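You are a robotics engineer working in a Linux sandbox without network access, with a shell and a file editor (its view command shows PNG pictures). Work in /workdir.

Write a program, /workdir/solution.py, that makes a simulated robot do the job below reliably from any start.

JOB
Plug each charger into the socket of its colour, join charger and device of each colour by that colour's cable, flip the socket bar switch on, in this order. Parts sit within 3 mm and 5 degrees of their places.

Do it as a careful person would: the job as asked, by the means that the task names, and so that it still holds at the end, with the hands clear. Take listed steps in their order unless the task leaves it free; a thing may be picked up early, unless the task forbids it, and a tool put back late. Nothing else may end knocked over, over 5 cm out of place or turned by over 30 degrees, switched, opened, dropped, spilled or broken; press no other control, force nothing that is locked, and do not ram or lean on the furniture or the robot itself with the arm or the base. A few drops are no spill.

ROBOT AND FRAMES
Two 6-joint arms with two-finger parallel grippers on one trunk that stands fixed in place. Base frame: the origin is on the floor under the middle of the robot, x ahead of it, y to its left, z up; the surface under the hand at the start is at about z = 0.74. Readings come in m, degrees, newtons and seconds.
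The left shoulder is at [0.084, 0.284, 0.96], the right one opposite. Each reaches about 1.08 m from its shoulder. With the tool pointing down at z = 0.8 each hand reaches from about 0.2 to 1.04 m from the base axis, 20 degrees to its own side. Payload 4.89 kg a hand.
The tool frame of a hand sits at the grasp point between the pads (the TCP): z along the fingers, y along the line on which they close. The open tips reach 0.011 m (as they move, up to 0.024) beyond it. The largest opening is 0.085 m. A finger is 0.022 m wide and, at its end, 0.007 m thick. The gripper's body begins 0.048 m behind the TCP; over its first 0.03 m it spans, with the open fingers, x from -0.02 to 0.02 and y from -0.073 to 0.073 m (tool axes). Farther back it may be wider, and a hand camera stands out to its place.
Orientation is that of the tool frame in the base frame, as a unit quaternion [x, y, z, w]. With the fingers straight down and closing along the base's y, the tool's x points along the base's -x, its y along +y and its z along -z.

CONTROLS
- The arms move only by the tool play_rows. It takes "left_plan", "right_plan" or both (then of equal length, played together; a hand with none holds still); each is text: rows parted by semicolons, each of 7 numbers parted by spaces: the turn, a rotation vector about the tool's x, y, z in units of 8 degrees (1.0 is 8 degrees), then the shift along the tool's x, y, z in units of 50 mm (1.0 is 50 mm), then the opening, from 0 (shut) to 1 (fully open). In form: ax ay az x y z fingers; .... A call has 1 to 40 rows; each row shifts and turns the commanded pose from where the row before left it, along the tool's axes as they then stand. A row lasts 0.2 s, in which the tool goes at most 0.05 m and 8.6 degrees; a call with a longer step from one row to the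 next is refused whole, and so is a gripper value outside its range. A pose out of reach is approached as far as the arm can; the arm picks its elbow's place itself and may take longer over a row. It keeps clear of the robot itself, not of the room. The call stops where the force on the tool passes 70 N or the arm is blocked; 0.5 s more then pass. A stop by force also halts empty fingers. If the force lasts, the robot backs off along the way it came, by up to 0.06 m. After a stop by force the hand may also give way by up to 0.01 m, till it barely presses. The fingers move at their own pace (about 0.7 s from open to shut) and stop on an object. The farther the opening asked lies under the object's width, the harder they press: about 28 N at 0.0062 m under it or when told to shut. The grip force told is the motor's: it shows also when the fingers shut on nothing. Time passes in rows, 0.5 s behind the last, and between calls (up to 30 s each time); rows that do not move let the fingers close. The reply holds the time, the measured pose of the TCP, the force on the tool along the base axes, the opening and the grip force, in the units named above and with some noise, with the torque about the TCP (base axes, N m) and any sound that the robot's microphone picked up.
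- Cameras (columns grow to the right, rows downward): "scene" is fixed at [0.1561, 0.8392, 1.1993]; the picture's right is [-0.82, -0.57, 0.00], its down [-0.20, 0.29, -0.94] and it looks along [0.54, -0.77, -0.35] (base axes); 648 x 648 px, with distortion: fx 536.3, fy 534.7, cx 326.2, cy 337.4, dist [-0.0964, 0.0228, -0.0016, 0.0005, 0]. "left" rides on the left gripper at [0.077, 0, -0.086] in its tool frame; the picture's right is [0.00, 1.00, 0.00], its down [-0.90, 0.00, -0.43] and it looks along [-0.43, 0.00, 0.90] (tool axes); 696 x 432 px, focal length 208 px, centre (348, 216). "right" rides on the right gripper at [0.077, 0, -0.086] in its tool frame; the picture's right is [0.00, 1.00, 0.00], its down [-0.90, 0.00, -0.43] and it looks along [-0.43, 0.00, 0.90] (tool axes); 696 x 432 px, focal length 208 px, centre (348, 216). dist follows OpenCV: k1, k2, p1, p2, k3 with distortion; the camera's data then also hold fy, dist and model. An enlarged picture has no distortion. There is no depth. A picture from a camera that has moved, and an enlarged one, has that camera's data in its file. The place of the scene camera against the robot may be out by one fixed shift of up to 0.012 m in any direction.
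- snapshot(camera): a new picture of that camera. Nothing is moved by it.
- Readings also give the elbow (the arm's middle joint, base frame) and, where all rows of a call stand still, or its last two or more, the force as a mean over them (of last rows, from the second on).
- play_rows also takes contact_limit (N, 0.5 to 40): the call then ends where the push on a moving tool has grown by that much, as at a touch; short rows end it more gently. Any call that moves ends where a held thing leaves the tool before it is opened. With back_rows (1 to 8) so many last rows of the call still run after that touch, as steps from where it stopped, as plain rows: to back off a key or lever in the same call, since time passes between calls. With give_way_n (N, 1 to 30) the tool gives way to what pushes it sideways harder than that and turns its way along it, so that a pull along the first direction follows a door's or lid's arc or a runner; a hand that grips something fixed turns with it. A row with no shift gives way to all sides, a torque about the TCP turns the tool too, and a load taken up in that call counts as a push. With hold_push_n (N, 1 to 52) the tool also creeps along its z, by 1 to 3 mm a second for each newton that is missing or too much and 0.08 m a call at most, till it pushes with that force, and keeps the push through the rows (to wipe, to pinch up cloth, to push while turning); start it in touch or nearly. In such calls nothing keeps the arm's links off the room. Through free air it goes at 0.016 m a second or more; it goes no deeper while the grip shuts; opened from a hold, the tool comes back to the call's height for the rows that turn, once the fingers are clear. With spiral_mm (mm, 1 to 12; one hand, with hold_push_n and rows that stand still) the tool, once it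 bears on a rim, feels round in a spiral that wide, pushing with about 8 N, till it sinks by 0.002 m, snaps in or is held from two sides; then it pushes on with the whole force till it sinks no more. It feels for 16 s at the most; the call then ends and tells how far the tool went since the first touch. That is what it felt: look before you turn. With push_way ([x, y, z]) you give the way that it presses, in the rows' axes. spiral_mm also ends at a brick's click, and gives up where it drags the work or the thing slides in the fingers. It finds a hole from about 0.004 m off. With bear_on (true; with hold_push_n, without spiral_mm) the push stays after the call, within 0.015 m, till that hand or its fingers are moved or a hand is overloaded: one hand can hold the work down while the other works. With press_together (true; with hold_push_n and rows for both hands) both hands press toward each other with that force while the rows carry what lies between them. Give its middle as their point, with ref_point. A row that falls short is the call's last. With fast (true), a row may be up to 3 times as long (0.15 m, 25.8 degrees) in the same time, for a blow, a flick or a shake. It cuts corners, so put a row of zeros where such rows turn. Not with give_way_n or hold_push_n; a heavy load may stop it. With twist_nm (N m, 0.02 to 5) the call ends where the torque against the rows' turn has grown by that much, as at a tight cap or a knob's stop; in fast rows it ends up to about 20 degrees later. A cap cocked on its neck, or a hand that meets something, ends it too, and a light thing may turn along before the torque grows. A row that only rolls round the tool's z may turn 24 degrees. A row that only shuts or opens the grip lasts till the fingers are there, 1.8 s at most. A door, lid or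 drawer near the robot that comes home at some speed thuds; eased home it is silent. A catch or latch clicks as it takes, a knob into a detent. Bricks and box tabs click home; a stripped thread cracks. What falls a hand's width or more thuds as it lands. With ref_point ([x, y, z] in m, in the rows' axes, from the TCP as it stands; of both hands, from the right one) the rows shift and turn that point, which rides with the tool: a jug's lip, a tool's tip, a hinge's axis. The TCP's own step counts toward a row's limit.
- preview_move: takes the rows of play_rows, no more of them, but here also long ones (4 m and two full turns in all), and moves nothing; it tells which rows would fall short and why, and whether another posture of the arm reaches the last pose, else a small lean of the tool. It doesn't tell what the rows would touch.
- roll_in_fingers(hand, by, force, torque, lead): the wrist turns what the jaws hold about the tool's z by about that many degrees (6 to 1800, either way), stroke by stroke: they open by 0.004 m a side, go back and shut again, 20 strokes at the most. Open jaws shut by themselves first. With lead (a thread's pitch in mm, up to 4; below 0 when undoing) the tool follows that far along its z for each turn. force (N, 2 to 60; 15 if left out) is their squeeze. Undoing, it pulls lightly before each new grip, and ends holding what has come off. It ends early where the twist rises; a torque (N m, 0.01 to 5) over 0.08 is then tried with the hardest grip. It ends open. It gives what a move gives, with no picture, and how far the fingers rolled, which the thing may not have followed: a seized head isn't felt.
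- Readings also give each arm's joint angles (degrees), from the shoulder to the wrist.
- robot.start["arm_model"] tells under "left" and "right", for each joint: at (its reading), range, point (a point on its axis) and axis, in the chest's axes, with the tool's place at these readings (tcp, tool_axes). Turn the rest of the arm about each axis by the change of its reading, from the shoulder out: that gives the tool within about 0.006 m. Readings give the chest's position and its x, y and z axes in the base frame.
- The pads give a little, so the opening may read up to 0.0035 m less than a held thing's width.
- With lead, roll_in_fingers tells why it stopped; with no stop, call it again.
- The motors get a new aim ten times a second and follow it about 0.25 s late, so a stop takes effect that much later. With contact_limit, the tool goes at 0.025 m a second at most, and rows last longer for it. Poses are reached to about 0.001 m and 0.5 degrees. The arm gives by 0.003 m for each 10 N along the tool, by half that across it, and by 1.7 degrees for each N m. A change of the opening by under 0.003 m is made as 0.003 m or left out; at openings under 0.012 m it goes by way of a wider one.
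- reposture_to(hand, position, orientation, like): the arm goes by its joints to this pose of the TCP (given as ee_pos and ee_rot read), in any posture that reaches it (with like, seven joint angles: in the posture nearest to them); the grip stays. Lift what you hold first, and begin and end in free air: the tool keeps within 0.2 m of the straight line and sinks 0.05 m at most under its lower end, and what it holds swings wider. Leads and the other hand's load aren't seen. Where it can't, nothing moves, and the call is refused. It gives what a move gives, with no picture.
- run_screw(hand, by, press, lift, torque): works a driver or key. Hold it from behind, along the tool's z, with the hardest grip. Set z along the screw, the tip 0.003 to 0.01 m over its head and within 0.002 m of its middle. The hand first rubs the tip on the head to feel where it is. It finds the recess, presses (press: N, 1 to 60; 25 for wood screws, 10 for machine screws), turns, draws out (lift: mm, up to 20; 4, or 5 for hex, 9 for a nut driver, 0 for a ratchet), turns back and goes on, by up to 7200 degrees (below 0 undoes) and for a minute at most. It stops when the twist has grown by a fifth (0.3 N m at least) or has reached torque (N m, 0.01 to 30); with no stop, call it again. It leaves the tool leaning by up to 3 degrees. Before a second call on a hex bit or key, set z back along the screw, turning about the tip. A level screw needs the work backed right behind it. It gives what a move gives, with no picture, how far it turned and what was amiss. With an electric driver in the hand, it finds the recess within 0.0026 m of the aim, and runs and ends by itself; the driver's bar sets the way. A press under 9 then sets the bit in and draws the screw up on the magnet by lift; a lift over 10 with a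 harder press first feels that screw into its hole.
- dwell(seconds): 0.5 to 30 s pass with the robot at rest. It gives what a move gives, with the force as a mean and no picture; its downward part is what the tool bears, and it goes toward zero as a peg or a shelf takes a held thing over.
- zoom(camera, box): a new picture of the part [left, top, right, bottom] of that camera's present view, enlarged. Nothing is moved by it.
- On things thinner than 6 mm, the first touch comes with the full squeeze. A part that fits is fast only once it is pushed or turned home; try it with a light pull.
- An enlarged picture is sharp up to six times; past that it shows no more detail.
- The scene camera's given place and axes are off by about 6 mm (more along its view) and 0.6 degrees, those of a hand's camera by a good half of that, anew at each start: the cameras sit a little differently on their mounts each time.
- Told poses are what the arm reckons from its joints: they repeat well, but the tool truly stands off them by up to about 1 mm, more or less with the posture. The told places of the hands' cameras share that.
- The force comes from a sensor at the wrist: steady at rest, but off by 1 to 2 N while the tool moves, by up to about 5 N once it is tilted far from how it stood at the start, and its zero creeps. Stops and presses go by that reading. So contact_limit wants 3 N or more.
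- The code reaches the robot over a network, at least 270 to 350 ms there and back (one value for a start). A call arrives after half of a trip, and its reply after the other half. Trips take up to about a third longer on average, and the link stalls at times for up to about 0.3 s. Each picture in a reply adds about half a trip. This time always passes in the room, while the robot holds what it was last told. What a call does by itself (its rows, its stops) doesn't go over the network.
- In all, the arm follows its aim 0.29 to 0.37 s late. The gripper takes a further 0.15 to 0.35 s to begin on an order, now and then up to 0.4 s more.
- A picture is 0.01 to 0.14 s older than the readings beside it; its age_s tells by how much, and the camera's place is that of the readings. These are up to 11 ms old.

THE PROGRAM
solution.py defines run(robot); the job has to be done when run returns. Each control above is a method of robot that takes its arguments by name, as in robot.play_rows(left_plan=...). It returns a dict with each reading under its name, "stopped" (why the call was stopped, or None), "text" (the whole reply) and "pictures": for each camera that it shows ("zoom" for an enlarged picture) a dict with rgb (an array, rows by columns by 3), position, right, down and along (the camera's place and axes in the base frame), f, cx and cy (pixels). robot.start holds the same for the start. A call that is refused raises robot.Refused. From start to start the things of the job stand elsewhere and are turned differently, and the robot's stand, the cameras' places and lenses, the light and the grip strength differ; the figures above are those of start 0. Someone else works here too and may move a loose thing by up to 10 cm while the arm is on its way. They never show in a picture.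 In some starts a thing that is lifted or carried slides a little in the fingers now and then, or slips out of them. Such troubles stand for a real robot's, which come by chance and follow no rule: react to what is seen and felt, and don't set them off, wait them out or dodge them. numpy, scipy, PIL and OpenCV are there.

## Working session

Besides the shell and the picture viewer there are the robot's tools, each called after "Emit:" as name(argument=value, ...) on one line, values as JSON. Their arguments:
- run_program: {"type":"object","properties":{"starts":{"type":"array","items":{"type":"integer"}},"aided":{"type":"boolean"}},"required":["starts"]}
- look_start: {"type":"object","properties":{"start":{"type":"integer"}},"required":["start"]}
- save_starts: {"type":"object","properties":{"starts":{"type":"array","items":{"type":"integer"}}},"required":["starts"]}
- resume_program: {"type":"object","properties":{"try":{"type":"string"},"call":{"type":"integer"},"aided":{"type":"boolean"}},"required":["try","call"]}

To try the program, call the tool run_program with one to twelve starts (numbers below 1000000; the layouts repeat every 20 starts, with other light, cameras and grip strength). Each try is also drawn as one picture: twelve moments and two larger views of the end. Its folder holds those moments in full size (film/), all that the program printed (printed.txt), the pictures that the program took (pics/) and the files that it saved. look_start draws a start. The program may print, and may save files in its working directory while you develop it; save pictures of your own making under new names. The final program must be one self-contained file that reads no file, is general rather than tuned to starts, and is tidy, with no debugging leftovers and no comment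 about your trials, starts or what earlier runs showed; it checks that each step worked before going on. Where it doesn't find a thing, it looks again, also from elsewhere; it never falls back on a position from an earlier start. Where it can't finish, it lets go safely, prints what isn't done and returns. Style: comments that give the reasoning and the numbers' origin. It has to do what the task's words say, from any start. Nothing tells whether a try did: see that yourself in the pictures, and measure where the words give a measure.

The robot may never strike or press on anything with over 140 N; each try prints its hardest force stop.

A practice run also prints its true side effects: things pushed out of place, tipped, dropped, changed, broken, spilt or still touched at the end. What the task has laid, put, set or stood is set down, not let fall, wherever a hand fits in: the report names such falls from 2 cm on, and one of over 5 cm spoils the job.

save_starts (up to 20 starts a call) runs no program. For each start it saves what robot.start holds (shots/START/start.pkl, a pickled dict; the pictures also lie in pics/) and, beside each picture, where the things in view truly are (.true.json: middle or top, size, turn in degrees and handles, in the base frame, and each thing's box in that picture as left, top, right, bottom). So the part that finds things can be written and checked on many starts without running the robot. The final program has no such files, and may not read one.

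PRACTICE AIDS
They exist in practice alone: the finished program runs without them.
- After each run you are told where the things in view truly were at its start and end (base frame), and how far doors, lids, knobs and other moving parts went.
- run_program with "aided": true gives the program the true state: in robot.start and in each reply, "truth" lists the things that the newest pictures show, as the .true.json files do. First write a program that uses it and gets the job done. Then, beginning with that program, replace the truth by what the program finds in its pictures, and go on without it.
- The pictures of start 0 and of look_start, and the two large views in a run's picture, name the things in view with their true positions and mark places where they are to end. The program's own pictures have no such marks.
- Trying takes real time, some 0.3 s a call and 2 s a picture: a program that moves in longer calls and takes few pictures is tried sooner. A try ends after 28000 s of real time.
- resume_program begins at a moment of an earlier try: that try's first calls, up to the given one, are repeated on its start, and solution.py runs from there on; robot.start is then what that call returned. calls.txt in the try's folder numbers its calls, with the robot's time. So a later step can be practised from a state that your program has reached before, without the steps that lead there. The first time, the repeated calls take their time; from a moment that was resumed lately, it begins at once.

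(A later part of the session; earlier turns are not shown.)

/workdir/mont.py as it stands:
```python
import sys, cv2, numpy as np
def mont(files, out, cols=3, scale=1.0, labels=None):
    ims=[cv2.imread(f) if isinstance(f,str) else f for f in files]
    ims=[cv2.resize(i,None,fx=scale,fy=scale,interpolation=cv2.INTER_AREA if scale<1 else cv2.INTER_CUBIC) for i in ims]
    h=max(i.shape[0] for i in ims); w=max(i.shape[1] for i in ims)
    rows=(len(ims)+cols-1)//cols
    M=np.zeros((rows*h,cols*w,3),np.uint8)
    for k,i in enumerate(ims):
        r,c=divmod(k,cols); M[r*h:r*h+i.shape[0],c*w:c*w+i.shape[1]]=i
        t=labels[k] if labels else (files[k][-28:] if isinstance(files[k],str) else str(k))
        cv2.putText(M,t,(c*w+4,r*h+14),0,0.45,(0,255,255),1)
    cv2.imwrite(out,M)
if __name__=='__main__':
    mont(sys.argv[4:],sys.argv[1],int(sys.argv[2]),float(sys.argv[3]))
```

View /workdir/v/a.png

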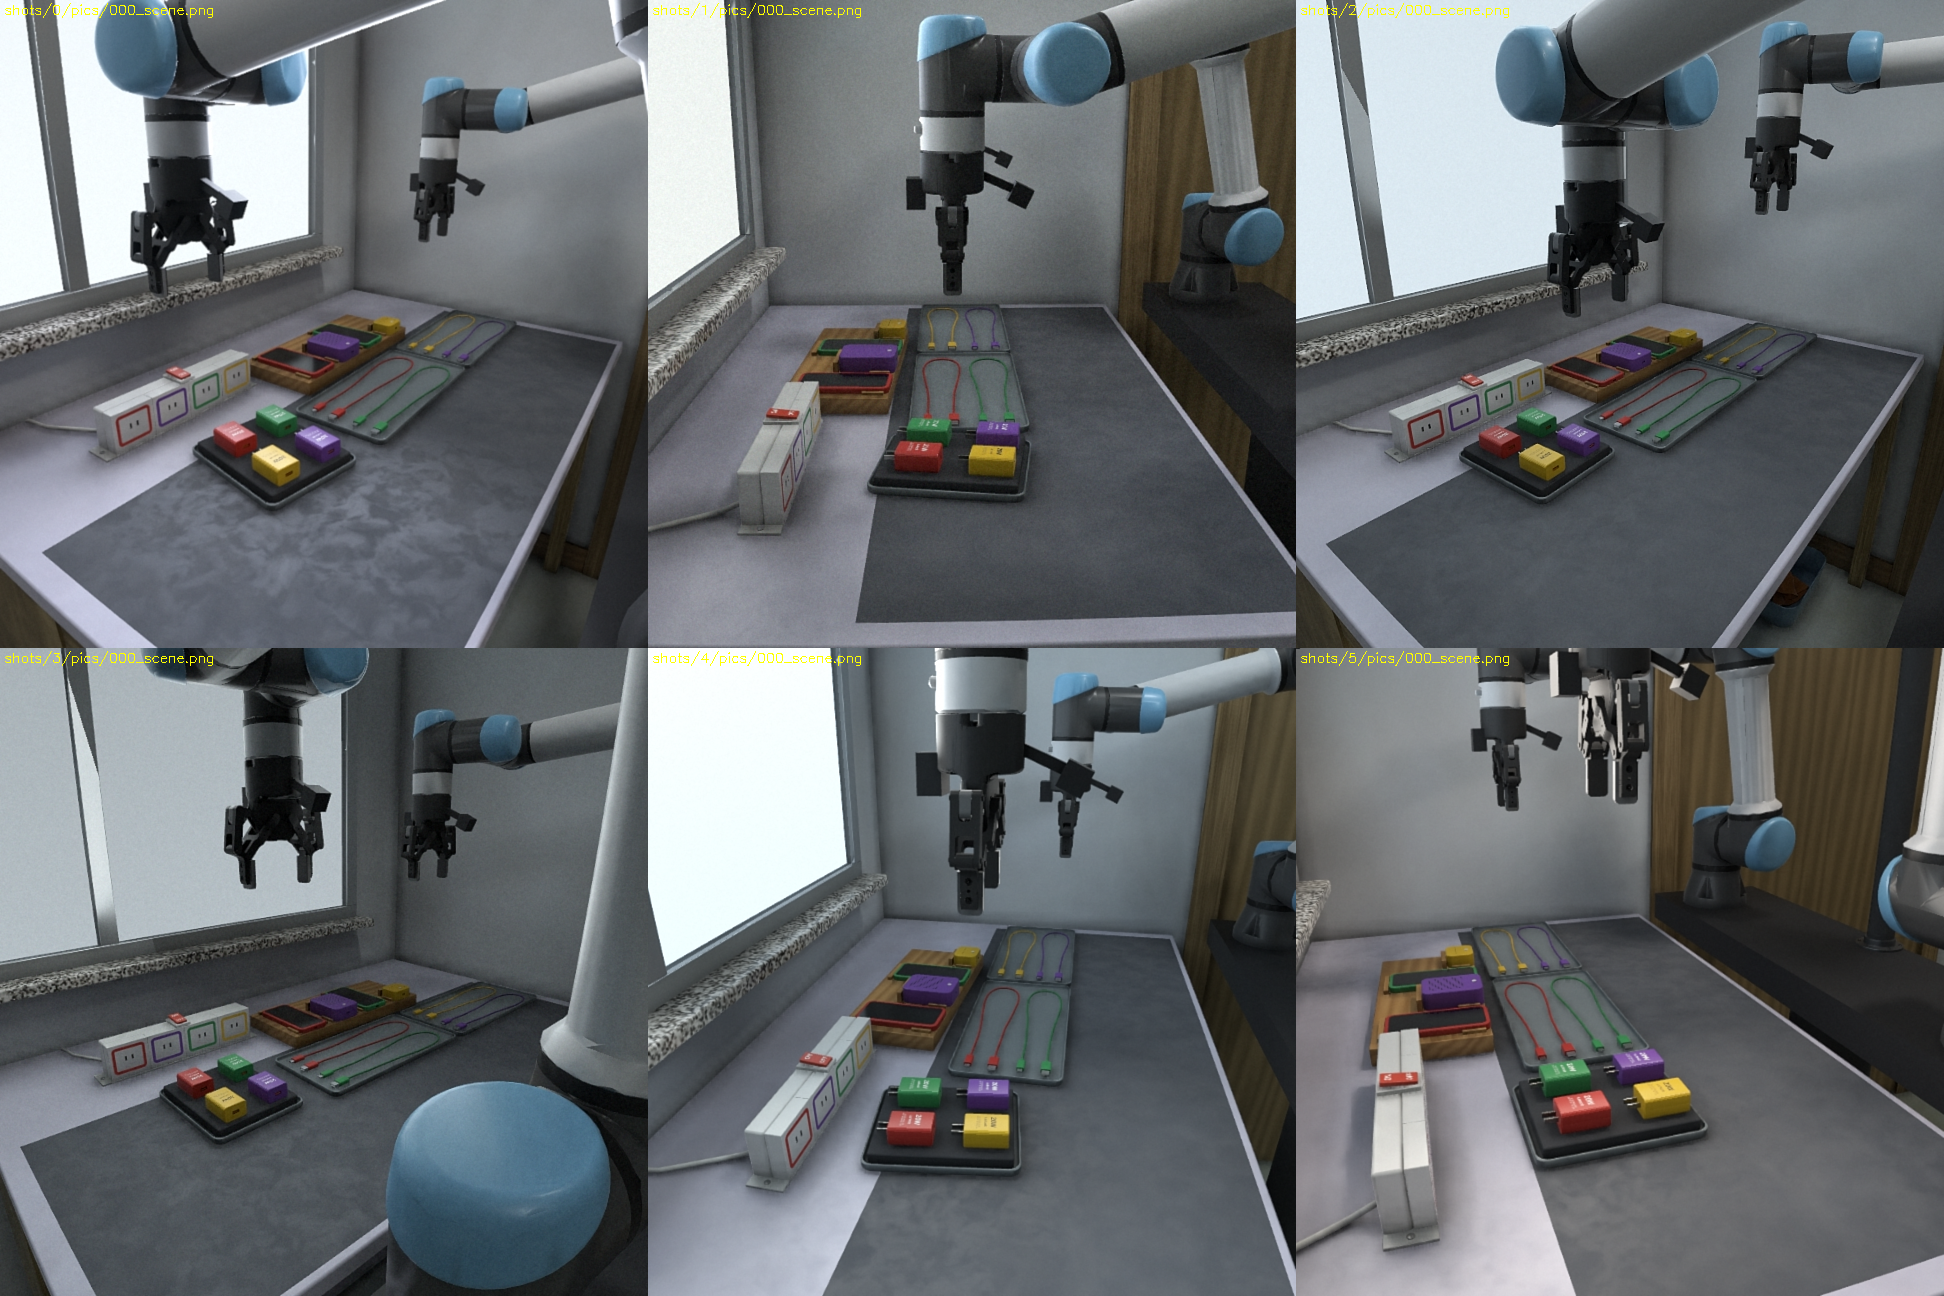

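View /workdir/v/b.png

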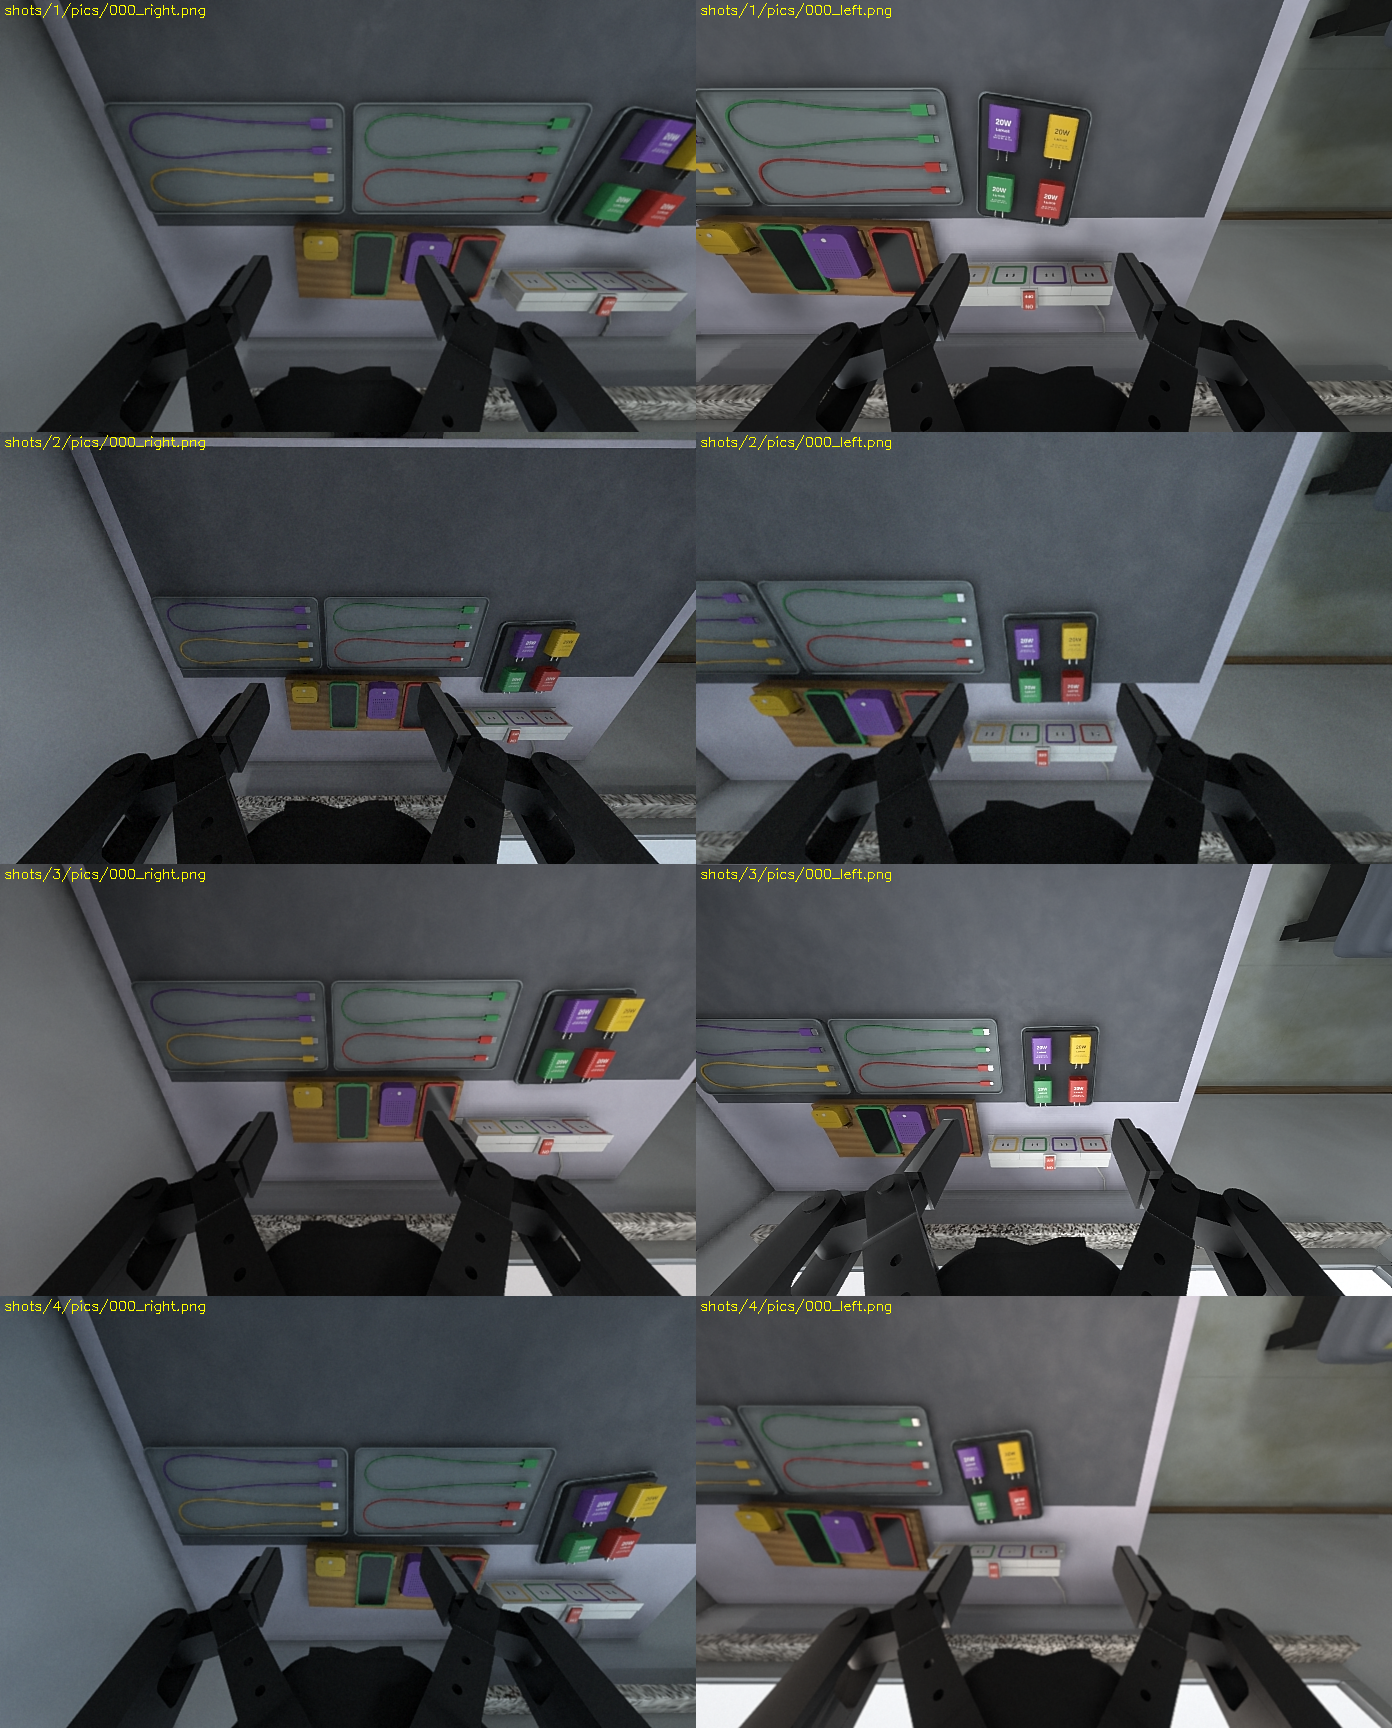

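```bash
cd /workdir; python3 -c "
import json,pickle,numpy as np
for s in range(20):
    T={}
    for c in ['scene','left','right']:
        for t in json.load(open(f'shots/{s}/pics/000_{c}.true.json'))['things']: T[t['name']]=t
    st=pickle.load(open(f'shots/{s}/start.pkl','rb'))
    print(s,'L',st['left_ee_pos'],'R',st['right_ee_pos'],'chest',st['chest position'],'f',st['pictures']['left']['f'],st['pictures']['right']['f'],st['pictures']['left']['rgb'].shape,st['pictures']['scene']['position'], len(T))
    print('   ',' '.join('%s%s %s %d'%(n[0],n.split()[1][0],T[n]['centre'],T[n]['yaw']) for n in ['red charger','green charger','yellow charger','purple charger'] if n in T))
    print('   ',' '.join('%s%s %s %d'%(n[0],n.split()[1][0],T[n]['centre'][:2],T[n]['yaw']) for n in T if 'plug' in n))
    if s==0: print(list(T))
"
python3 mont.py v/b.png 4 0.7 shots/{0,1,2,3,4,5,6,7,8,9,10,11,12,13,14,15,16,17,18,19}/pics/000_left.png
```

```text
0 L [0.6791, 0.3937, 1.0285] R [0.6145, -0.2046, 1.0142] chest [0.0001, 0.0, 0.96] f 208.1 208.1 (432, 696, 3) [0.1561 0.8392 1.1993] 16
    rc [0.675, 0.34, 0.775] 170 gc [0.661, 0.261, 0.775] 170 yc [0.582, 0.357, 0.775] 170 pc [0.567, 0.279, 0.775] 170
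    rw [0.614, 0.144] 91 rs [0.654, 0.143] 88 gw [0.53, 0.144] 91 gs [0.57, 0.143] 87 yw [0.614, -0.226] 91 ys [0.654, -0.227] 89 pw [0.53, -0.226] 91 ps [0.57, -0.227] 89
['red charger', 'green charger', 'yellow charger', 'purple charger', 'red cable', 'red wide plug', 'red small plug', 'green cable', 'green wide plug', 'green small plug', 'yellow cable', 'yellow wide plug', 'yellow small plug', 'purple cable', 'purple wide plug', 'purple small plug']
1 L [0.6167, 0.3236, 1.009] R [0.6016, -0.185, 1.0114] chest [-0.0, -0.0001, 0.9599] f 208.1 208.1 (432, 696, 3) [0.6273 1.3059 1.2255] 16
    rc [0.669, 0.333, 0.775] 171 gc [0.657, 0.254, 0.775] 171 yc [0.575, 0.348, 0.775] 171 pc [0.563, 0.269, 0.775] 171
    rw [0.614, 0.144] 91 rs [0.654, 0.143] 88 gw [0.53, 0.144] 91 gs [0.57, 0.143] 87 yw [0.614, -0.226] 91 ys [0.654, -0.227] 89 pw [0.53, -0.226] 91 ps [0.57, -0.227] 89
2 L [0.5788, 0.2508, 1.0221] R [0.5318, -0.1763, 1.1132] chest [0.0, 0.0001, 0.9599] f 208.1 208.1 (432, 696, 3) [0.1459 0.7412 1.1917] 16
    rc [0.752, 0.306, 0.775] -179 gc [0.754, 0.226, 0.775] -179 yc [0.657, 0.303, 0.775] -179 pc [0.659, 0.223, 0.775] -179
    rw [0.664, 0.094] 91 rs [0.704, 0.093] 88 gw [0.58, 0.094] 91 gs [0.62, 0.093] 87 yw [0.664, -0.276] 91 ys [0.704, -0.277] 89 pw [0.58, -0.276] 91 ps [0.62, -0.277] 89
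3 L [0.5115, 0.2293, 1.1181] R [0.5773, -0.1934, 1.088] chest [-0.0, 0.0, 0.9599] f 208.1 208.1 (432, 696, 3) [-0.0559  0.6469  1.1893] 16
    rc [0.664, 0.311, 0.775] -179 gc [0.666, 0.231, 0.775] -179 yc [0.569, 0.31, 0.775] -179 pc [0.571, 0.23, 0.775] -179
    rw [0.614, 0.094] 91 rs [0.654, 0.093] 88 gw [0.53, 0.094] 91 gs [0.57, 0.093] 87 yw [0.614, -0.276] 91 ys [0.654, -0.277] 89 pw [0.53, -0.276] 91 ps [0.57, -0.277] 89
4 L [0.5896, 0.4107, 1.1034] R [0.5288, -0.1858, 1.0339] chest [-0.0, 0.0001, 0.96] f 208.1 208.1 (432, 696, 3) [0.4939 0.9243 1.2447] 16
    rc [0.693, 0.362, 0.775] -172 gc [0.704, 0.283, 0.775] -172 yc [0.599, 0.35, 0.775] -172 pc [0.61, 0.27, 0.775] -172
    rw [0.614, 0.144] 91 rs [0.654, 0.143] 88 gw [0.53, 0.144] 91 gs [0.57, 0.143] 87 yw [0.614, -0.226] 91 ys [0.654, -0.227] 89 pw [0.53, -0.226] 91 ps [0.57, -0.227] 89
5 L [0.5561, 0.3253, 1.1184] R [0.5816, -0.1821, 1.0667] chest [0.0001, 0.0001, 0.9601] f 208.1 208.1 (432, 696, 3) [0.7605 0.9388 1.1586] 16
    rc [0.607, 0.35, 0.775] -180 gc [0.607, 0.27, 0.775] -180 yc [0.512, 0.35, 0.775] -180 pc [0.512, 0.27, 0.775] 180
    rw [0.564, 0.144] 91 rs [0.604, 0.143] 88 gw [0.48, 0.144] 91 gs [0.52, 0.143] 87 yw [0.564, -0.226] 91 ys [0.604, -0.227] 89 pw [0.48, -0.226] 91 ps [0.52, -0.227] 89
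6 L [0.704, 0.3479, 1.0206] R [0.5496, -0.1108, 1.11] chest [0.0001, 0.0001, 0.9599] f 208.1 208.1 (432, 696, 3) [0.8334 0.9409 1.1136] 16
    rc [0.671, 0.353, 0.775] 180 gc [0.671, 0.273, 0.775] 180 yc [0.576, 0.354, 0.775] 180 pc [0.576, 0.274, 0.775] 180
    rw [0.614, 0.144] 91 rs [0.654, 0.143] 88 gw [0.53, 0.144] 91 gs [0.57, 0.143] 87 yw [0.614, -0.226] 91 ys [0.654, -0.227] 89 pw [0.53, -0.226] 91 ps [0.57, -0.227] 89
7 L [0.5708, 0.3269, 1.0103] R [0.5957, -0.1443, 1.1099] chest [0.0001, -0.0, 0.9599] f 208.1 208.1 (432, 696, 3) [0.8356 0.9159 1.193 ] 16
    rc [0.708, 0.341, 0.775] 167 gc [0.69, 0.263, 0.775] 167 yc [0.615, 0.362, 0.775] 167 pc [0.597, 0.284, 0.775] 167
    rw [0.614, 0.144] 91 rs [0.654, 0.143] 88 gw [0.53, 0.144] 91 gs [0.57, 0.143] 87 yw [0.614, -0.226] 91 ys [0.654, -0.227] 89 pw [0.53, -0.226] 91 ps [0.57, -0.227] 89
8 L [0.6752, 0.3052, 1.0244] R [0.5487, -0.1116, 1.0926] chest [-0.0002, 0.0, 0.96] f 208.1 208.1 (432, 696, 3) [0.3063 0.8829 1.1752] 16
    rc [0.748, 0.347, 0.775] 177 gc [0.743, 0.267, 0.775] 177 yc [0.653, 0.353, 0.775] 177 pc [0.648, 0.273, 0.775] 177
    rw [0.664, 0.144] 91 rs [0.704, 0.143] 88 gw [0.58, 0.144] 91 gs [0.62, 0.143] 87 yw [0.664, -0.226] 91 ys [0.704, -0.227] 89 pw [0.58, -0.226] 91 ps [0.62, -0.227] 89
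9 L [0.4888, 0.2748, 1.1067] R [0.5212, -0.2062, 1.0457] chest [0.0001, -0.0002, 0.9601] f 208.1 208.1 (432, 696, 3) [8.0000e-04 6.6780e-01 1.2278e+00] 16
    rc [0.737, 0.348, 0.775] 176 gc [0.732, 0.269, 0.775] 176 yc [0.642, 0.354, 0.775] 176 pc [0.637, 0.275, 0.775] 176
    rw [0.664, 0.144] 91 rs [0.704, 0.143] 88 gw [0.58, 0.144] 91 gs [0.62, 0.143] 87 yw [0.664, -0.226] 91 ys [0.704, -0.227] 89 pw [0.58, -0.226] 91 ps [0.62, -0.227] 89
10 L [0.6126, 0.225, 1.0982] R [0.5798, -0.2593, 1.0719] chest [-0.0001, 0.0, 0.96] f 208.1 208.1 (432, 696, 3) [-0.0324  0.9971  1.2267] 16
    rc [0.823, 0.279, 0.775] 178 gc [0.82, 0.199, 0.775] 178 yc [0.728, 0.282, 0.775] 178 pc [0.725, 0.202, 0.775] 178
    rw [0.714, 0.094] 91 rs [0.754, 0.093] 88 gw [0.63, 0.094] 91 gs [0.67, 0.093] 87 yw [0.714, -0.276] 91 ys [0.754, -0.277] 89 pw [0.63, -0.276] 91 ps [0.67, -0.277] 89
11 L [0.6289, 0.302, 1.0276] R [0.614, -0.1834, 1.0247] chest [0.0001, -0.0, 0.9601] f 208.1 208.1 (432, 696, 3) [0.5954 1.3178 1.151 ] 16
    rc [0.729, 0.357, 0.775] 175 gc [0.721, 0.277, 0.775] 175 yc [0.634, 0.365, 0.775] 175 pc [0.627, 0.286, 0.775] 175
    rw [0.664, 0.144] 91 rs [0.704, 0.143] 88 gw [0.58, 0.144] 91 gs [0.62, 0.143] 87 yw [0.664, -0.226] 91 ys [0.704, -0.227] 89 pw [0.58, -0.226] 91 ps [0.62, -0.227] 89
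12 L [0.6766, 0.3392, 1.0886] R [0.6169, -0.2359, 1.0954] chest [0.0001, -0.0001, 0.9599] f 208.1 208.1 (432, 696, 3) [0.0775 0.6166 1.3063] 16
    rc [0.776, 0.308, 0.775] 174 gc [0.768, 0.229, 0.775] 174 yc [0.682, 0.318, 0.775] 174 pc [0.673, 0.239, 0.775] 174
    rw [0.664, 0.094] 91 rs [0.704, 0.093] 88 gw [0.58, 0.094] 91 gs [0.62, 0.093] 87 yw [0.665, -0.281] 88 ys [0.705, -0.284] 86 pw [0.581, -0.277] 88 ps [0.621, -0.28] 86
13 L [0.5904, 0.2753, 1.062] R [0.5227, -0.2017, 1.0691] chest [0.0001, -0.0001, 0.96] f 208.1 208.1 (432, 696, 3) [0.835  0.8964 1.1532] 16
    rc [0.714, 0.306, 0.775] -177 gc [0.718, 0.226, 0.775] -177 yc [0.619, 0.301, 0.775] -177 pc [0.623, 0.221, 0.775] -177
    rw [0.664, 0.094] 91 rs [0.704, 0.093] 88 gw [0.58, 0.094] 91 gs [0.62, 0.093] 87 yw [0.664, -0.276] 91 ys [0.704, -0.277] 89 pw [0.58, -0.276] 91 ps [0.62, -0.277] 89
14 L [0.6763, 0.3379, 1.0605] R [0.5936, -0.221, 1.081] chest [-0.0, 0.0, 0.9602] f 208.1 208.1 (432, 696, 3) [0.0751 0.6928 1.2429] 16
    rc [0.776, 0.351, 0.775] 171 gc [0.764, 0.272, 0.775] 171 yc [0.682, 0.366, 0.775] 171 pc [0.67, 0.286, 0.775] 171
    rw [0.714, 0.144] 91 rs [0.754, 0.143] 88 gw [0.63, 0.144] 91 gs [0.67, 0.143] 87 yw [0.714, -0.226] 91 ys [0.754, -0.227] 89 pw [0.63, -0.226] 91 ps [0.67, -0.227] 89
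15 L [0.5451, 0.341, 1.094] R [0.5411, -0.1466, 1.0571] chest [-0.0001, 0.0, 0.96] f 208.1 208.1 (432, 696, 3) [-0.2126  0.9373  1.4498] 16
    rc [0.662, 0.325, 0.775] 180 gc [0.662, 0.245, 0.775] 180 yc [0.567, 0.326, 0.775] 180 pc [0.567, 0.246, 0.775] 180
    rw [0.564, 0.144] 91 rs [0.604, 0.143] 88 gw [0.48, 0.144] 91 gs [0.52, 0.143] 87 yw [0.564, -0.226] 91 ys [0.604, -0.227] 89 pw [0.48, -0.226] 91 ps [0.52, -0.227] 89
16 L [0.5562, 0.3394, 1.016] R [0.585, -0.1984, 1.109] chest [0.0001, -0.0, 0.9601] f 208.1 208.1 (432, 696, 3) [0.8725 0.894  1.2432] 16
    rc [0.671, 0.347, 0.775] -172 gc [0.682, 0.268, 0.775] -172 yc [0.577, 0.333, 0.775] -172 pc [0.588, 0.254, 0.775] -172
    rw [0.614, 0.144] 91 rs [0.654, 0.143] 88 gw [0.53, 0.144] 91 gs [0.57, 0.143] 87 yw [0.614, -0.226] 91 ys [0.654, -0.227] 89 pw [0.53, -0.226] 91 ps [0.57, -0.227] 89
17 L [0.5509, 0.3173, 1.0247] R [0.6665, -0.1369, 1.014] chest [-0.0001, -0.0001, 0.9599] f 208.1 208.1 (432, 696, 3) [0.6776 0.9596 1.1032] 16
    rc [0.718, 0.359, 0.775] 170 gc [0.705, 0.28, 0.775] 170 yc [0.624, 0.375, 0.775] 170 pc [0.611, 0.296, 0.775] 170
    rw [0.614, 0.144] 91 rs [0.654, 0.143] 88 gw [0.53, 0.144] 91 gs [0.57, 0.143] 87 yw [0.614, -0.226] 91 ys [0.654, -0.227] 89 pw [0.53, -0.226] 91 ps [0.57, -0.227] 89
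18 L [0.6271, 0.3047, 1.0902] R [0.5707, -0.1913, 1.0753] chest [-0.0002, -0.0, 0.9601] f 208.1 208.1 (432, 696, 3) [0.8755 0.8471 1.2789] 16
    rc [0.829, 0.291, 0.775] 171 gc [0.817, 0.212, 0.775] 171 yc [0.735, 0.306, 0.775] 171 pc [0.723, 0.227, 0.775] 171
    rw [0.714, 0.094] 91 rs [0.754, 0.093] 88 gw [0.63, 0.094] 91 gs [0.67, 0.093] 87 yw [0.714, -0.276] 91 ys [0.754, -0.277] 89 pw [0.63, -0.276] 91 ps [0.67, -0.277] 89
19 L [0.6596, 0.3264, 1.0326] R [0.5656, -0.2146, 1.0878] chest [0.0001, 0.0, 0.9599] f 208.1 208.1 (432, 696, 3) [0.7155 0.9401 1.1924] 16
    rc [0.698, 0.342, 0.775] -178 gc [0.7, 0.262, 0.775] -178 yc [0.603, 0.339, 0.775] -178 pc [0.605, 0.259, 0.775] -178
    rw [0.614, 0.144] 91 rs [0.654, 0.143] 88 gw [0.53, 0.144] 91 gs [0.57, 0.143] 87 yw [0.614, -0.226] 91 ys [0.654, -0.227] 89 pw [0.53, -0.226] 91 ps [0.57, -0.227] 89
```

View /workdir/v/b.png

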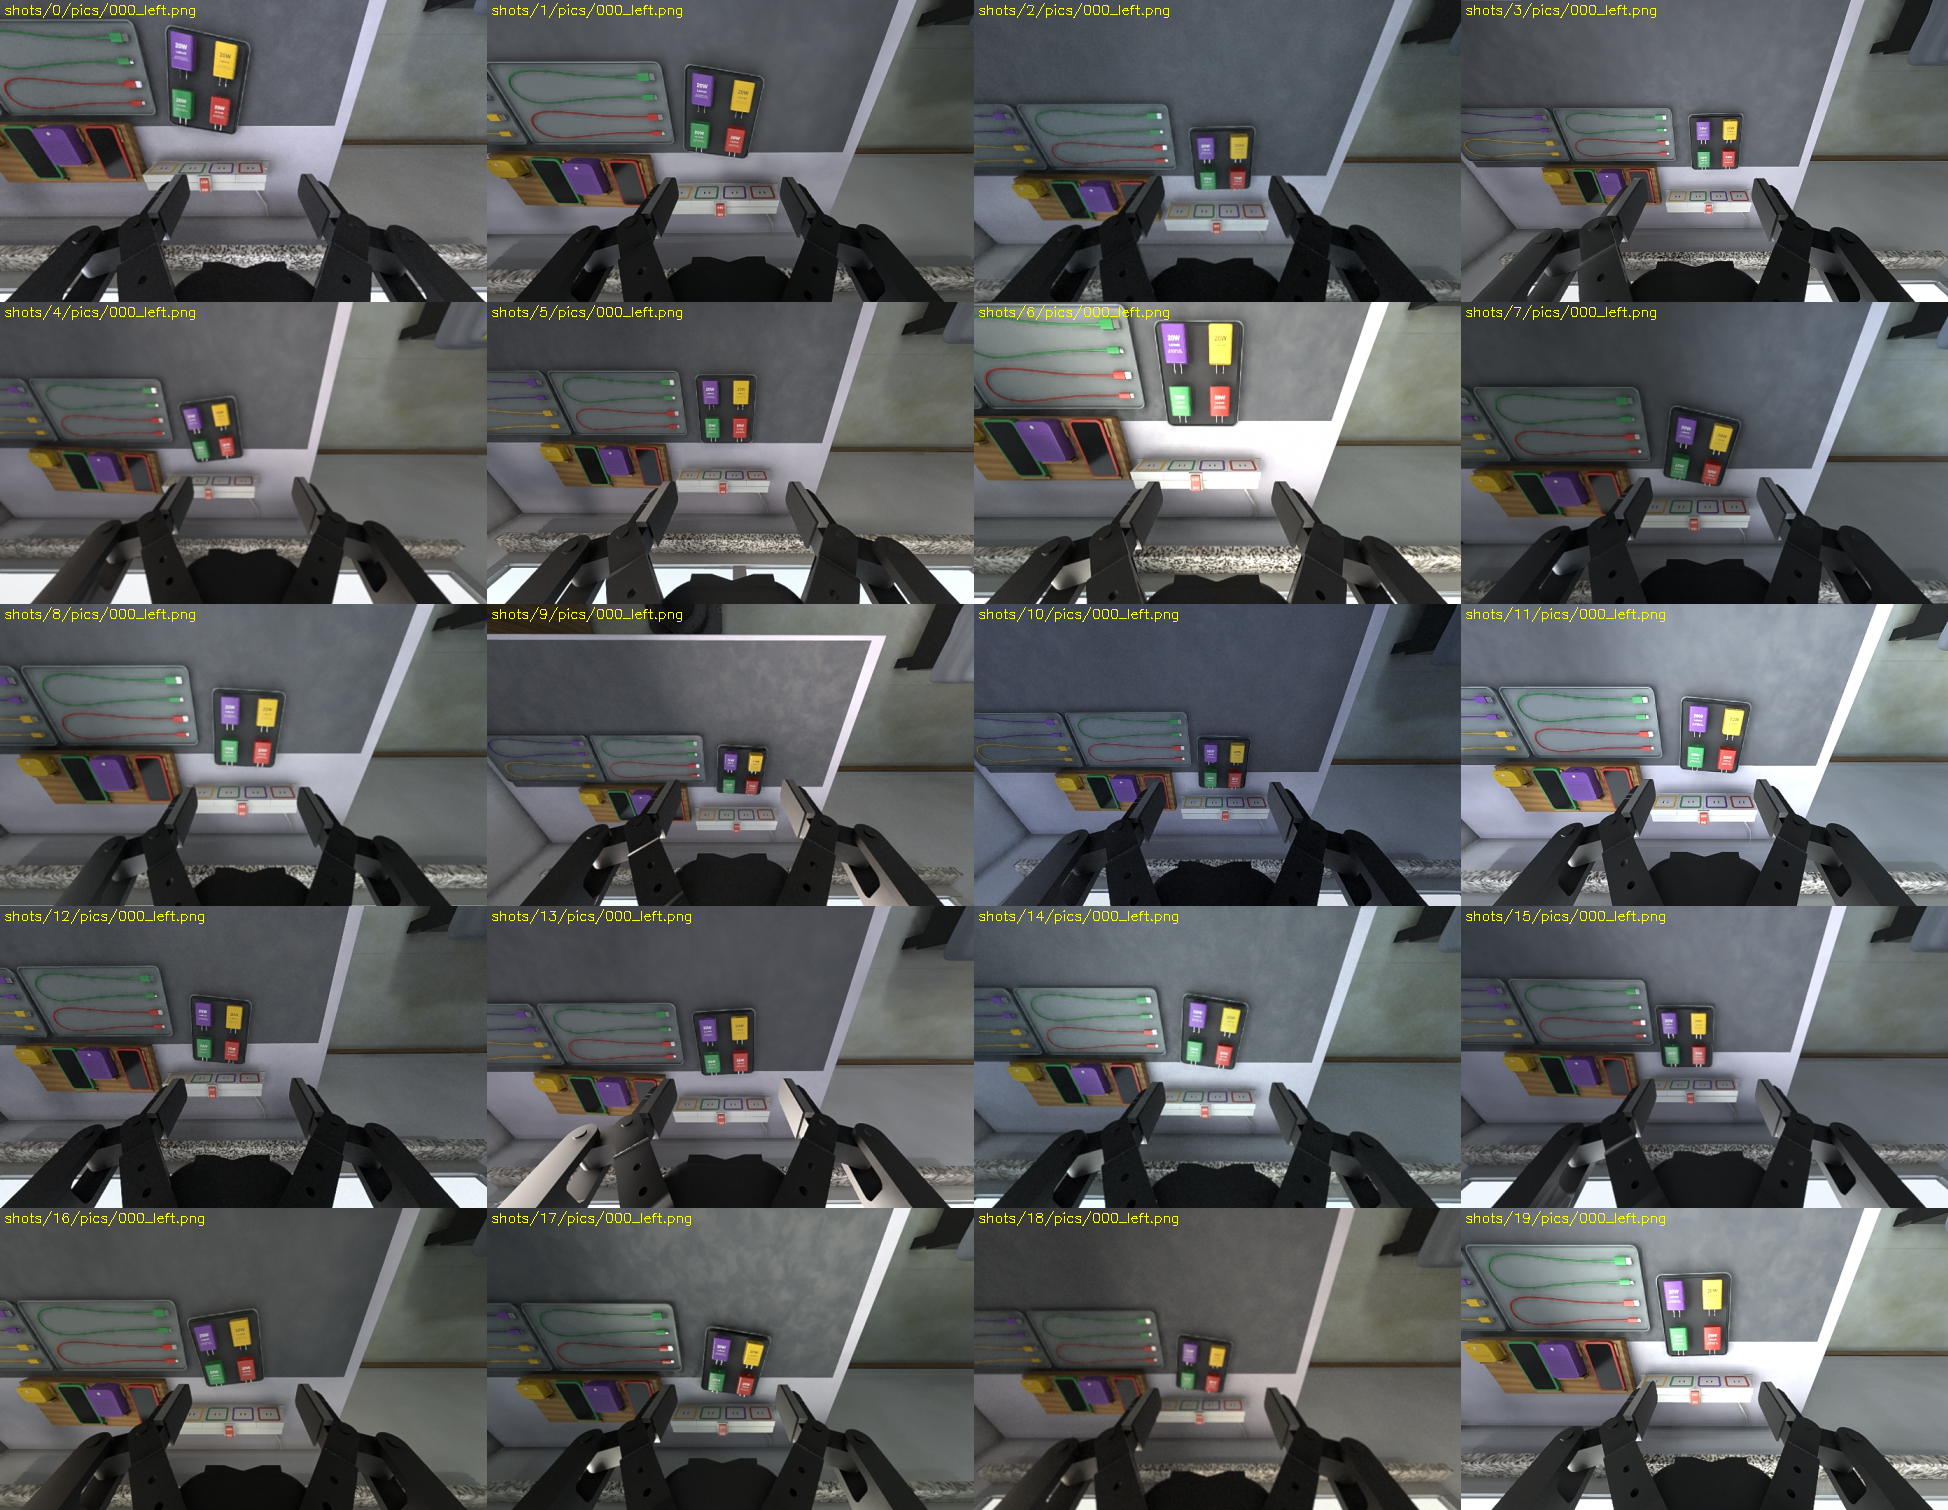

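```bash
cd /workdir; mkdir -p src; cat > src/base0.py <<'E'
import numpy as np, cv2, pickle
from scipy.spatial.transform import Rotation as Rot

DOWN = np.diag([-1.0, 1.0, -1.0])
def tool(yaw=0, pitch=0):
    """pitch>0: fingers point forward"""
    return Rot.from_euler('z', yaw, degrees=True).as_matrix() @ Rot.from_euler('y', -pitch, degrees=True).as_matrix() @ DOWN

class Arm:
    def __init__(s, robot, side):
        s.robot, s.side = robot, side
        s.read(robot.start); s.grip = min(1.0, s.opening/0.085)
    def read(s, r):
        s.r = r
        s.p = np.array(r[s.side+'_ee_pos']); s.R = Rot.from_quat(r[s.side+'_ee_rot']).as_matrix()
        s.opening = r[s.side+'_opening']; s.F = np.array(r[s.side+'_contact_force'])
    def rows(s, way, step=0.045, turn=8.0):
        p, R = s.p, s.R; out = []
        for q, Q in way:
            q = np.array(q, float)
            rv = Rot.from_matrix(R.T @ Q).as_rotvec()
            n = int(max(1, np.ceil(np.linalg.norm(q-p)/step), np.ceil(np.degrees(np.linalg.norm(rv))/turn)))
            d = (q-p)/n
            for i in range(n):
                out.append([*np.degrees(rv/n)/8, *(R.T @ d)/0.05, s.grip])
                R = R @ Rot.from_rotvec(rv/n).as_matrix()
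            p = q
        return out
    def play(s, rows, **kw):
        txt = '; '.join(' '.join('%.5f' % v for v in r) for r in rows)
        r = s.robot.play_rows(**{s.side+'_plan': txt}, **kw); s.read(r)
        return r
    def go(s, *way, step=0.045, turn=8.0, still=0, **kw):
        rows = s.rows(way, step, turn) + [[0]*6+[s.grip]]*still
        r = s.play(rows, **kw)
        print(s.side, 'go', np.round(way[-1][0],4), '->', s.p, 'F', s.F, 'stop', r['stopped'], 'pics', list(r['pictures']))
        return r
    def fingers(s, w):
        s.grip = min(1, w/0.085); return s.play([[0]*6+[s.grip]])

def project(pic, P):
    d = np.asarray(P, float) - pic['position']
    z = d @ pic['along']
    return np.stack([pic['cx'] + pic['f']*(d @ pic['right'])/z, pic['cy'] + pic['f']*(d @ pic['down'])/z], -1)
E
cat > src/ex1.py <<'E'
def run(robot):
    L, Rr = Arm(robot,'left'), Arm(robot,'right')
    log = []
    def snap(a):
        r = robot.snapshot(camera=a.side); log.append(r); return r['pictures'][a.side]
    def zoom(a, box):
        r = robot.zoom(camera=a.side, box=[int(b) for b in box]); log.append(r)
        p = r['pictures']['zoom']; print('zoom', box, {k:(v if k!='rgb' else v.shape) for k,v in p.items()}); return p
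    r = L.go(([0.78,0.31,0.86], tool(0,25)))
    print(r['text'])
    p = snap(L)
    zoom(L,[232,144,464,288]); zoom(L,[290,180,406,252]); zoom(L,[300,170,400,270])
    r = L.play([[0,0,0,0,0,0,1]]); print(r['text'])
    r = L.play([[0,0,0,0,0,0,1]]); print(r['text'])
    # plugs from above
    L.go(([0.66,0.15,0.82], tool(0,-20)))
    snap(L); zoom(L,[232,144,464,288]); zoom(L,[232,50,464,194])
    # plug mouths
    L.go(([0.60,0.2,0.88], tool(-90,25)),([0.60,0.17,0.84], tool(-90,25)))
    snap(L); zoom(L,[232,144,464,288])
    # charger ports
    L.go(([0.55,0.3,0.9], tool(0,25)),([0.55,0.3,0.83], tool(0,25)))
    snap(L); zoom(L,[232,144,464,288])
    L.go(([0.6,0.4,1.0], tool(0,0)))
    for y in [0.07,-0.03,-0.13,-0.22]:
        Rr.go(([0.69,y,0.83], tool(0,25)))
        snap(Rr); zoom(Rr,[261,150,435,258])
    pickle.dump(log, open('log.pkl','wb'))
E
cat src/base0.py src/ex1.py > solution.py
```

```text
(no output)
```

Emit:
run_program(starts=[0])

```text
start 0: the program ran to its end; ended at 33 s after 30 calls; force stops 0; side effects: none; picture: runs/002_start0/film.png
truly, at the start (base frame, m): red charger middle [0.675, 0.34, 0.775], turned 170.0 degrees; green charger middle [0.661, 0.261, 0.775], turned 170.0 degrees; yellow charger middle [0.582, 0.357, 0.775], turned 170.0 degrees; purple charger middle [0.567, 0.279, 0.775], turned 170.0 degrees; red cable middle [0.634, -0.02, 0.746]; red wide plug middle [0.614, 0.144, 0.748], turned 91.0 degrees; red small plug middle [0.654, 0.143, 0.748], turned 88.0 degrees; green cable middle [0.55, -0.02, 0.746]; green wide plug middle [0.53, 0.144, 0.748], turned 91.0 degrees; green small plug middle [0.57, 0.143, 0.748], turned 87.0 degrees; yellow cable middle [0.634, -0.39, 0.746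]; yellow wide plug middle [0.614, -0.226, 0.748], turned 91.0 degrees; yellow small plug middle [0.654, -0.227, 0.748], turned 89.0 degrees; purple cable middle [0.55, -0.39, 0.746]; purple wide plug middle [0.53, -0.226, 0.748], turned 91.0 degrees; purple small plug middle [0.57, -0.227, 0.748], turned 89.0 degrees
truly, at the end (base frame, m): red charger middle [0.675, 0.34, 0.775], turned 170.0 degrees; green charger middle [0.661, 0.261, 0.775], turned 170.0 degrees; yellow charger middle [0.582, 0.357, 0.775], turned 170.0 degrees; purple charger middle [0.567, 0.279, 0.775], turned 170.0 degrees; red cable middle [0.634, -0.02, 0.746]; red wide plug middle [0.614, 0.144, 0.748], turned 91.0 degrees; red small plug middle [0.654, 0.143, 0.748], turned 88.0 degrees; green cable middle [0.55, -0.02, 0.746]; green wide plug middle [0.53, 0.144, 0.748], turned 91.0 degrees; green small plug middle [0.57, 0.143, 0.748], turned 87.0 degrees; yellow cable middle [0.634, -0.39, 0.746]; yellow wide plug middle [0.614, -0.226, 0.748], turned 91.0 degrees; yellow small plug middle [0.654, -0.227, 0.748], turned 89.0 degrees; purple cable middle [0.55, -0.39, 0.746]; purple wide plug middle [0.53, -0.226, 0.748], turned 91.0 degrees; purple small plug middle [0.57, -0.227, 0.748], turned 89.0 degrees
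956, -0.0021,  0.0943]), 'along': array([ 9.430e-02,  5.000e-04, -9.956e-01]), 'f': 624.2, 'cx': 348.0, 'cy': 498.0, 'age_s': 0.025, 'rgb': (432, 696, 3)}
left go [0.6  0.17 0.84] -> [0.5999 0.1702 0.8391] F [0.4 0.7 2.2] stop None pics []
zoom [232, 144, 464, 288] {'position': array([0.5989, 0.2777, 0.8837]), 'right': array([ 1.    , -0.0026,  0.0045]), 'down': array([-0.0052, -0.6348,  0.7726]), 'along': array([ 0.0009, -0.7726, -0.6348]), 'f': 624.2, 'cx': 348.0, 'cy': 216.0, 'age_s': 0.042, 'rgb': (432, 696, 3)}
left go [0.55 0.3  0.83] -> [0.5497 0.2999 0.8304] F [1.  1.1 1.1] stop None pics []
zoom [232, 144, 464, 288] {'position': array([0.4429, 0.3014, 0.8758]), 'right': array([ 9.0e-04,  1.0e+00, -4.5e-03]), 'down': array([0.6404, 0.0029, 0.7681]), 'along': array([ 0.7681, -0.0036, -0.6402]), 'f': 624.2, 'cx': 348.0, 'cy': 216.0, 'age_s': 0.047, 'rgb': (432, 696, 3)}
left go [0.6 0.4 1. ] -> [0.6002 0.4005 1.0005] F [-0.2  0.   0.2] stop None pics []
right go [0.69 0.07 0.83] -> [0.69   0.0698 0.8306] F [-0.5 -0.4 -0.2] stop None pics []
zoom [261, 150, 435, 258] {'position': array([0.5833, 0.0697, 0.8754]), 'right': array([ 4.e-04,  1.e+00, -8.e-04]), 'down': array([6.393e-01, 4.000e-04, 7.689e-01]), 'along': array([ 0.7689, -0.0009, -0.6393]), 'f': 832.2, 'cx': 348.0, 'cy': 264.0, 'age_s': 0.039, 'rgb': (432, 696, 3)}
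right go [ 0.69 -0.03  0.83] -> [ 0.6898 -0.0303  0.8294] F [-0.3  0.1 -0.4] stop None pics []
zoom [261, 150, 435, 258] {'position': array([ 0.5829, -0.0305,  0.8741]), 'right': array([1.0e-04, 1.0e+00, 3.6e-03]), 'down': array([ 0.6341, -0.0028,  0.7732]), 'along': array([ 0.7732,  0.0021, -0.6341]), 'f': 832.2, 'cx': 348.0, 'cy': 264.0, 'age_s': 0.034, 'rgb': (432, 696, 3)}
right go [ 0.69 -0.13  0.83] -> [ 0.6898 -0.1293  0.8304] F [-0.3  1.2  0.1] stop None pics []
zoom [261, 150, 435, 258] {'position': array([ 0.5829, -0.1289,  0.8738]), 'right': array([ 0.0057,  1.    , -0.0031]), 'down': array([ 0.6323, -0.0011,  0.7748]), 'along': array([ 0.7748, -0.0064, -0.6323]), 'f': 832.2, 'cx': 348.0, 'cy': 264.0, 'age_s': 0.046, 'rgb': (432, 696, 3)}
right go [ 0.69 -0.22  0.83] -> [ 0.6906 -0.2204  0.8299] F [-0.3  0.5 -0.5] stop None pics []
zoom [261, 150, 435, 258] {'position': array([ 0.5837, -0.2208,  0.8742]), 'right': array([-0.0033,  1.    ,  0.0029]), 'down': array([ 6.355e-01, -1.000e-04,  7.721e-01]), 'along': array([ 0.7721,  0.0044, -0.6355]), 'f': 832.2, 'cx': 348.0, 'cy': 264.0, 'age_s': 0.032, 'rgb': (432, 696, 3)}
```

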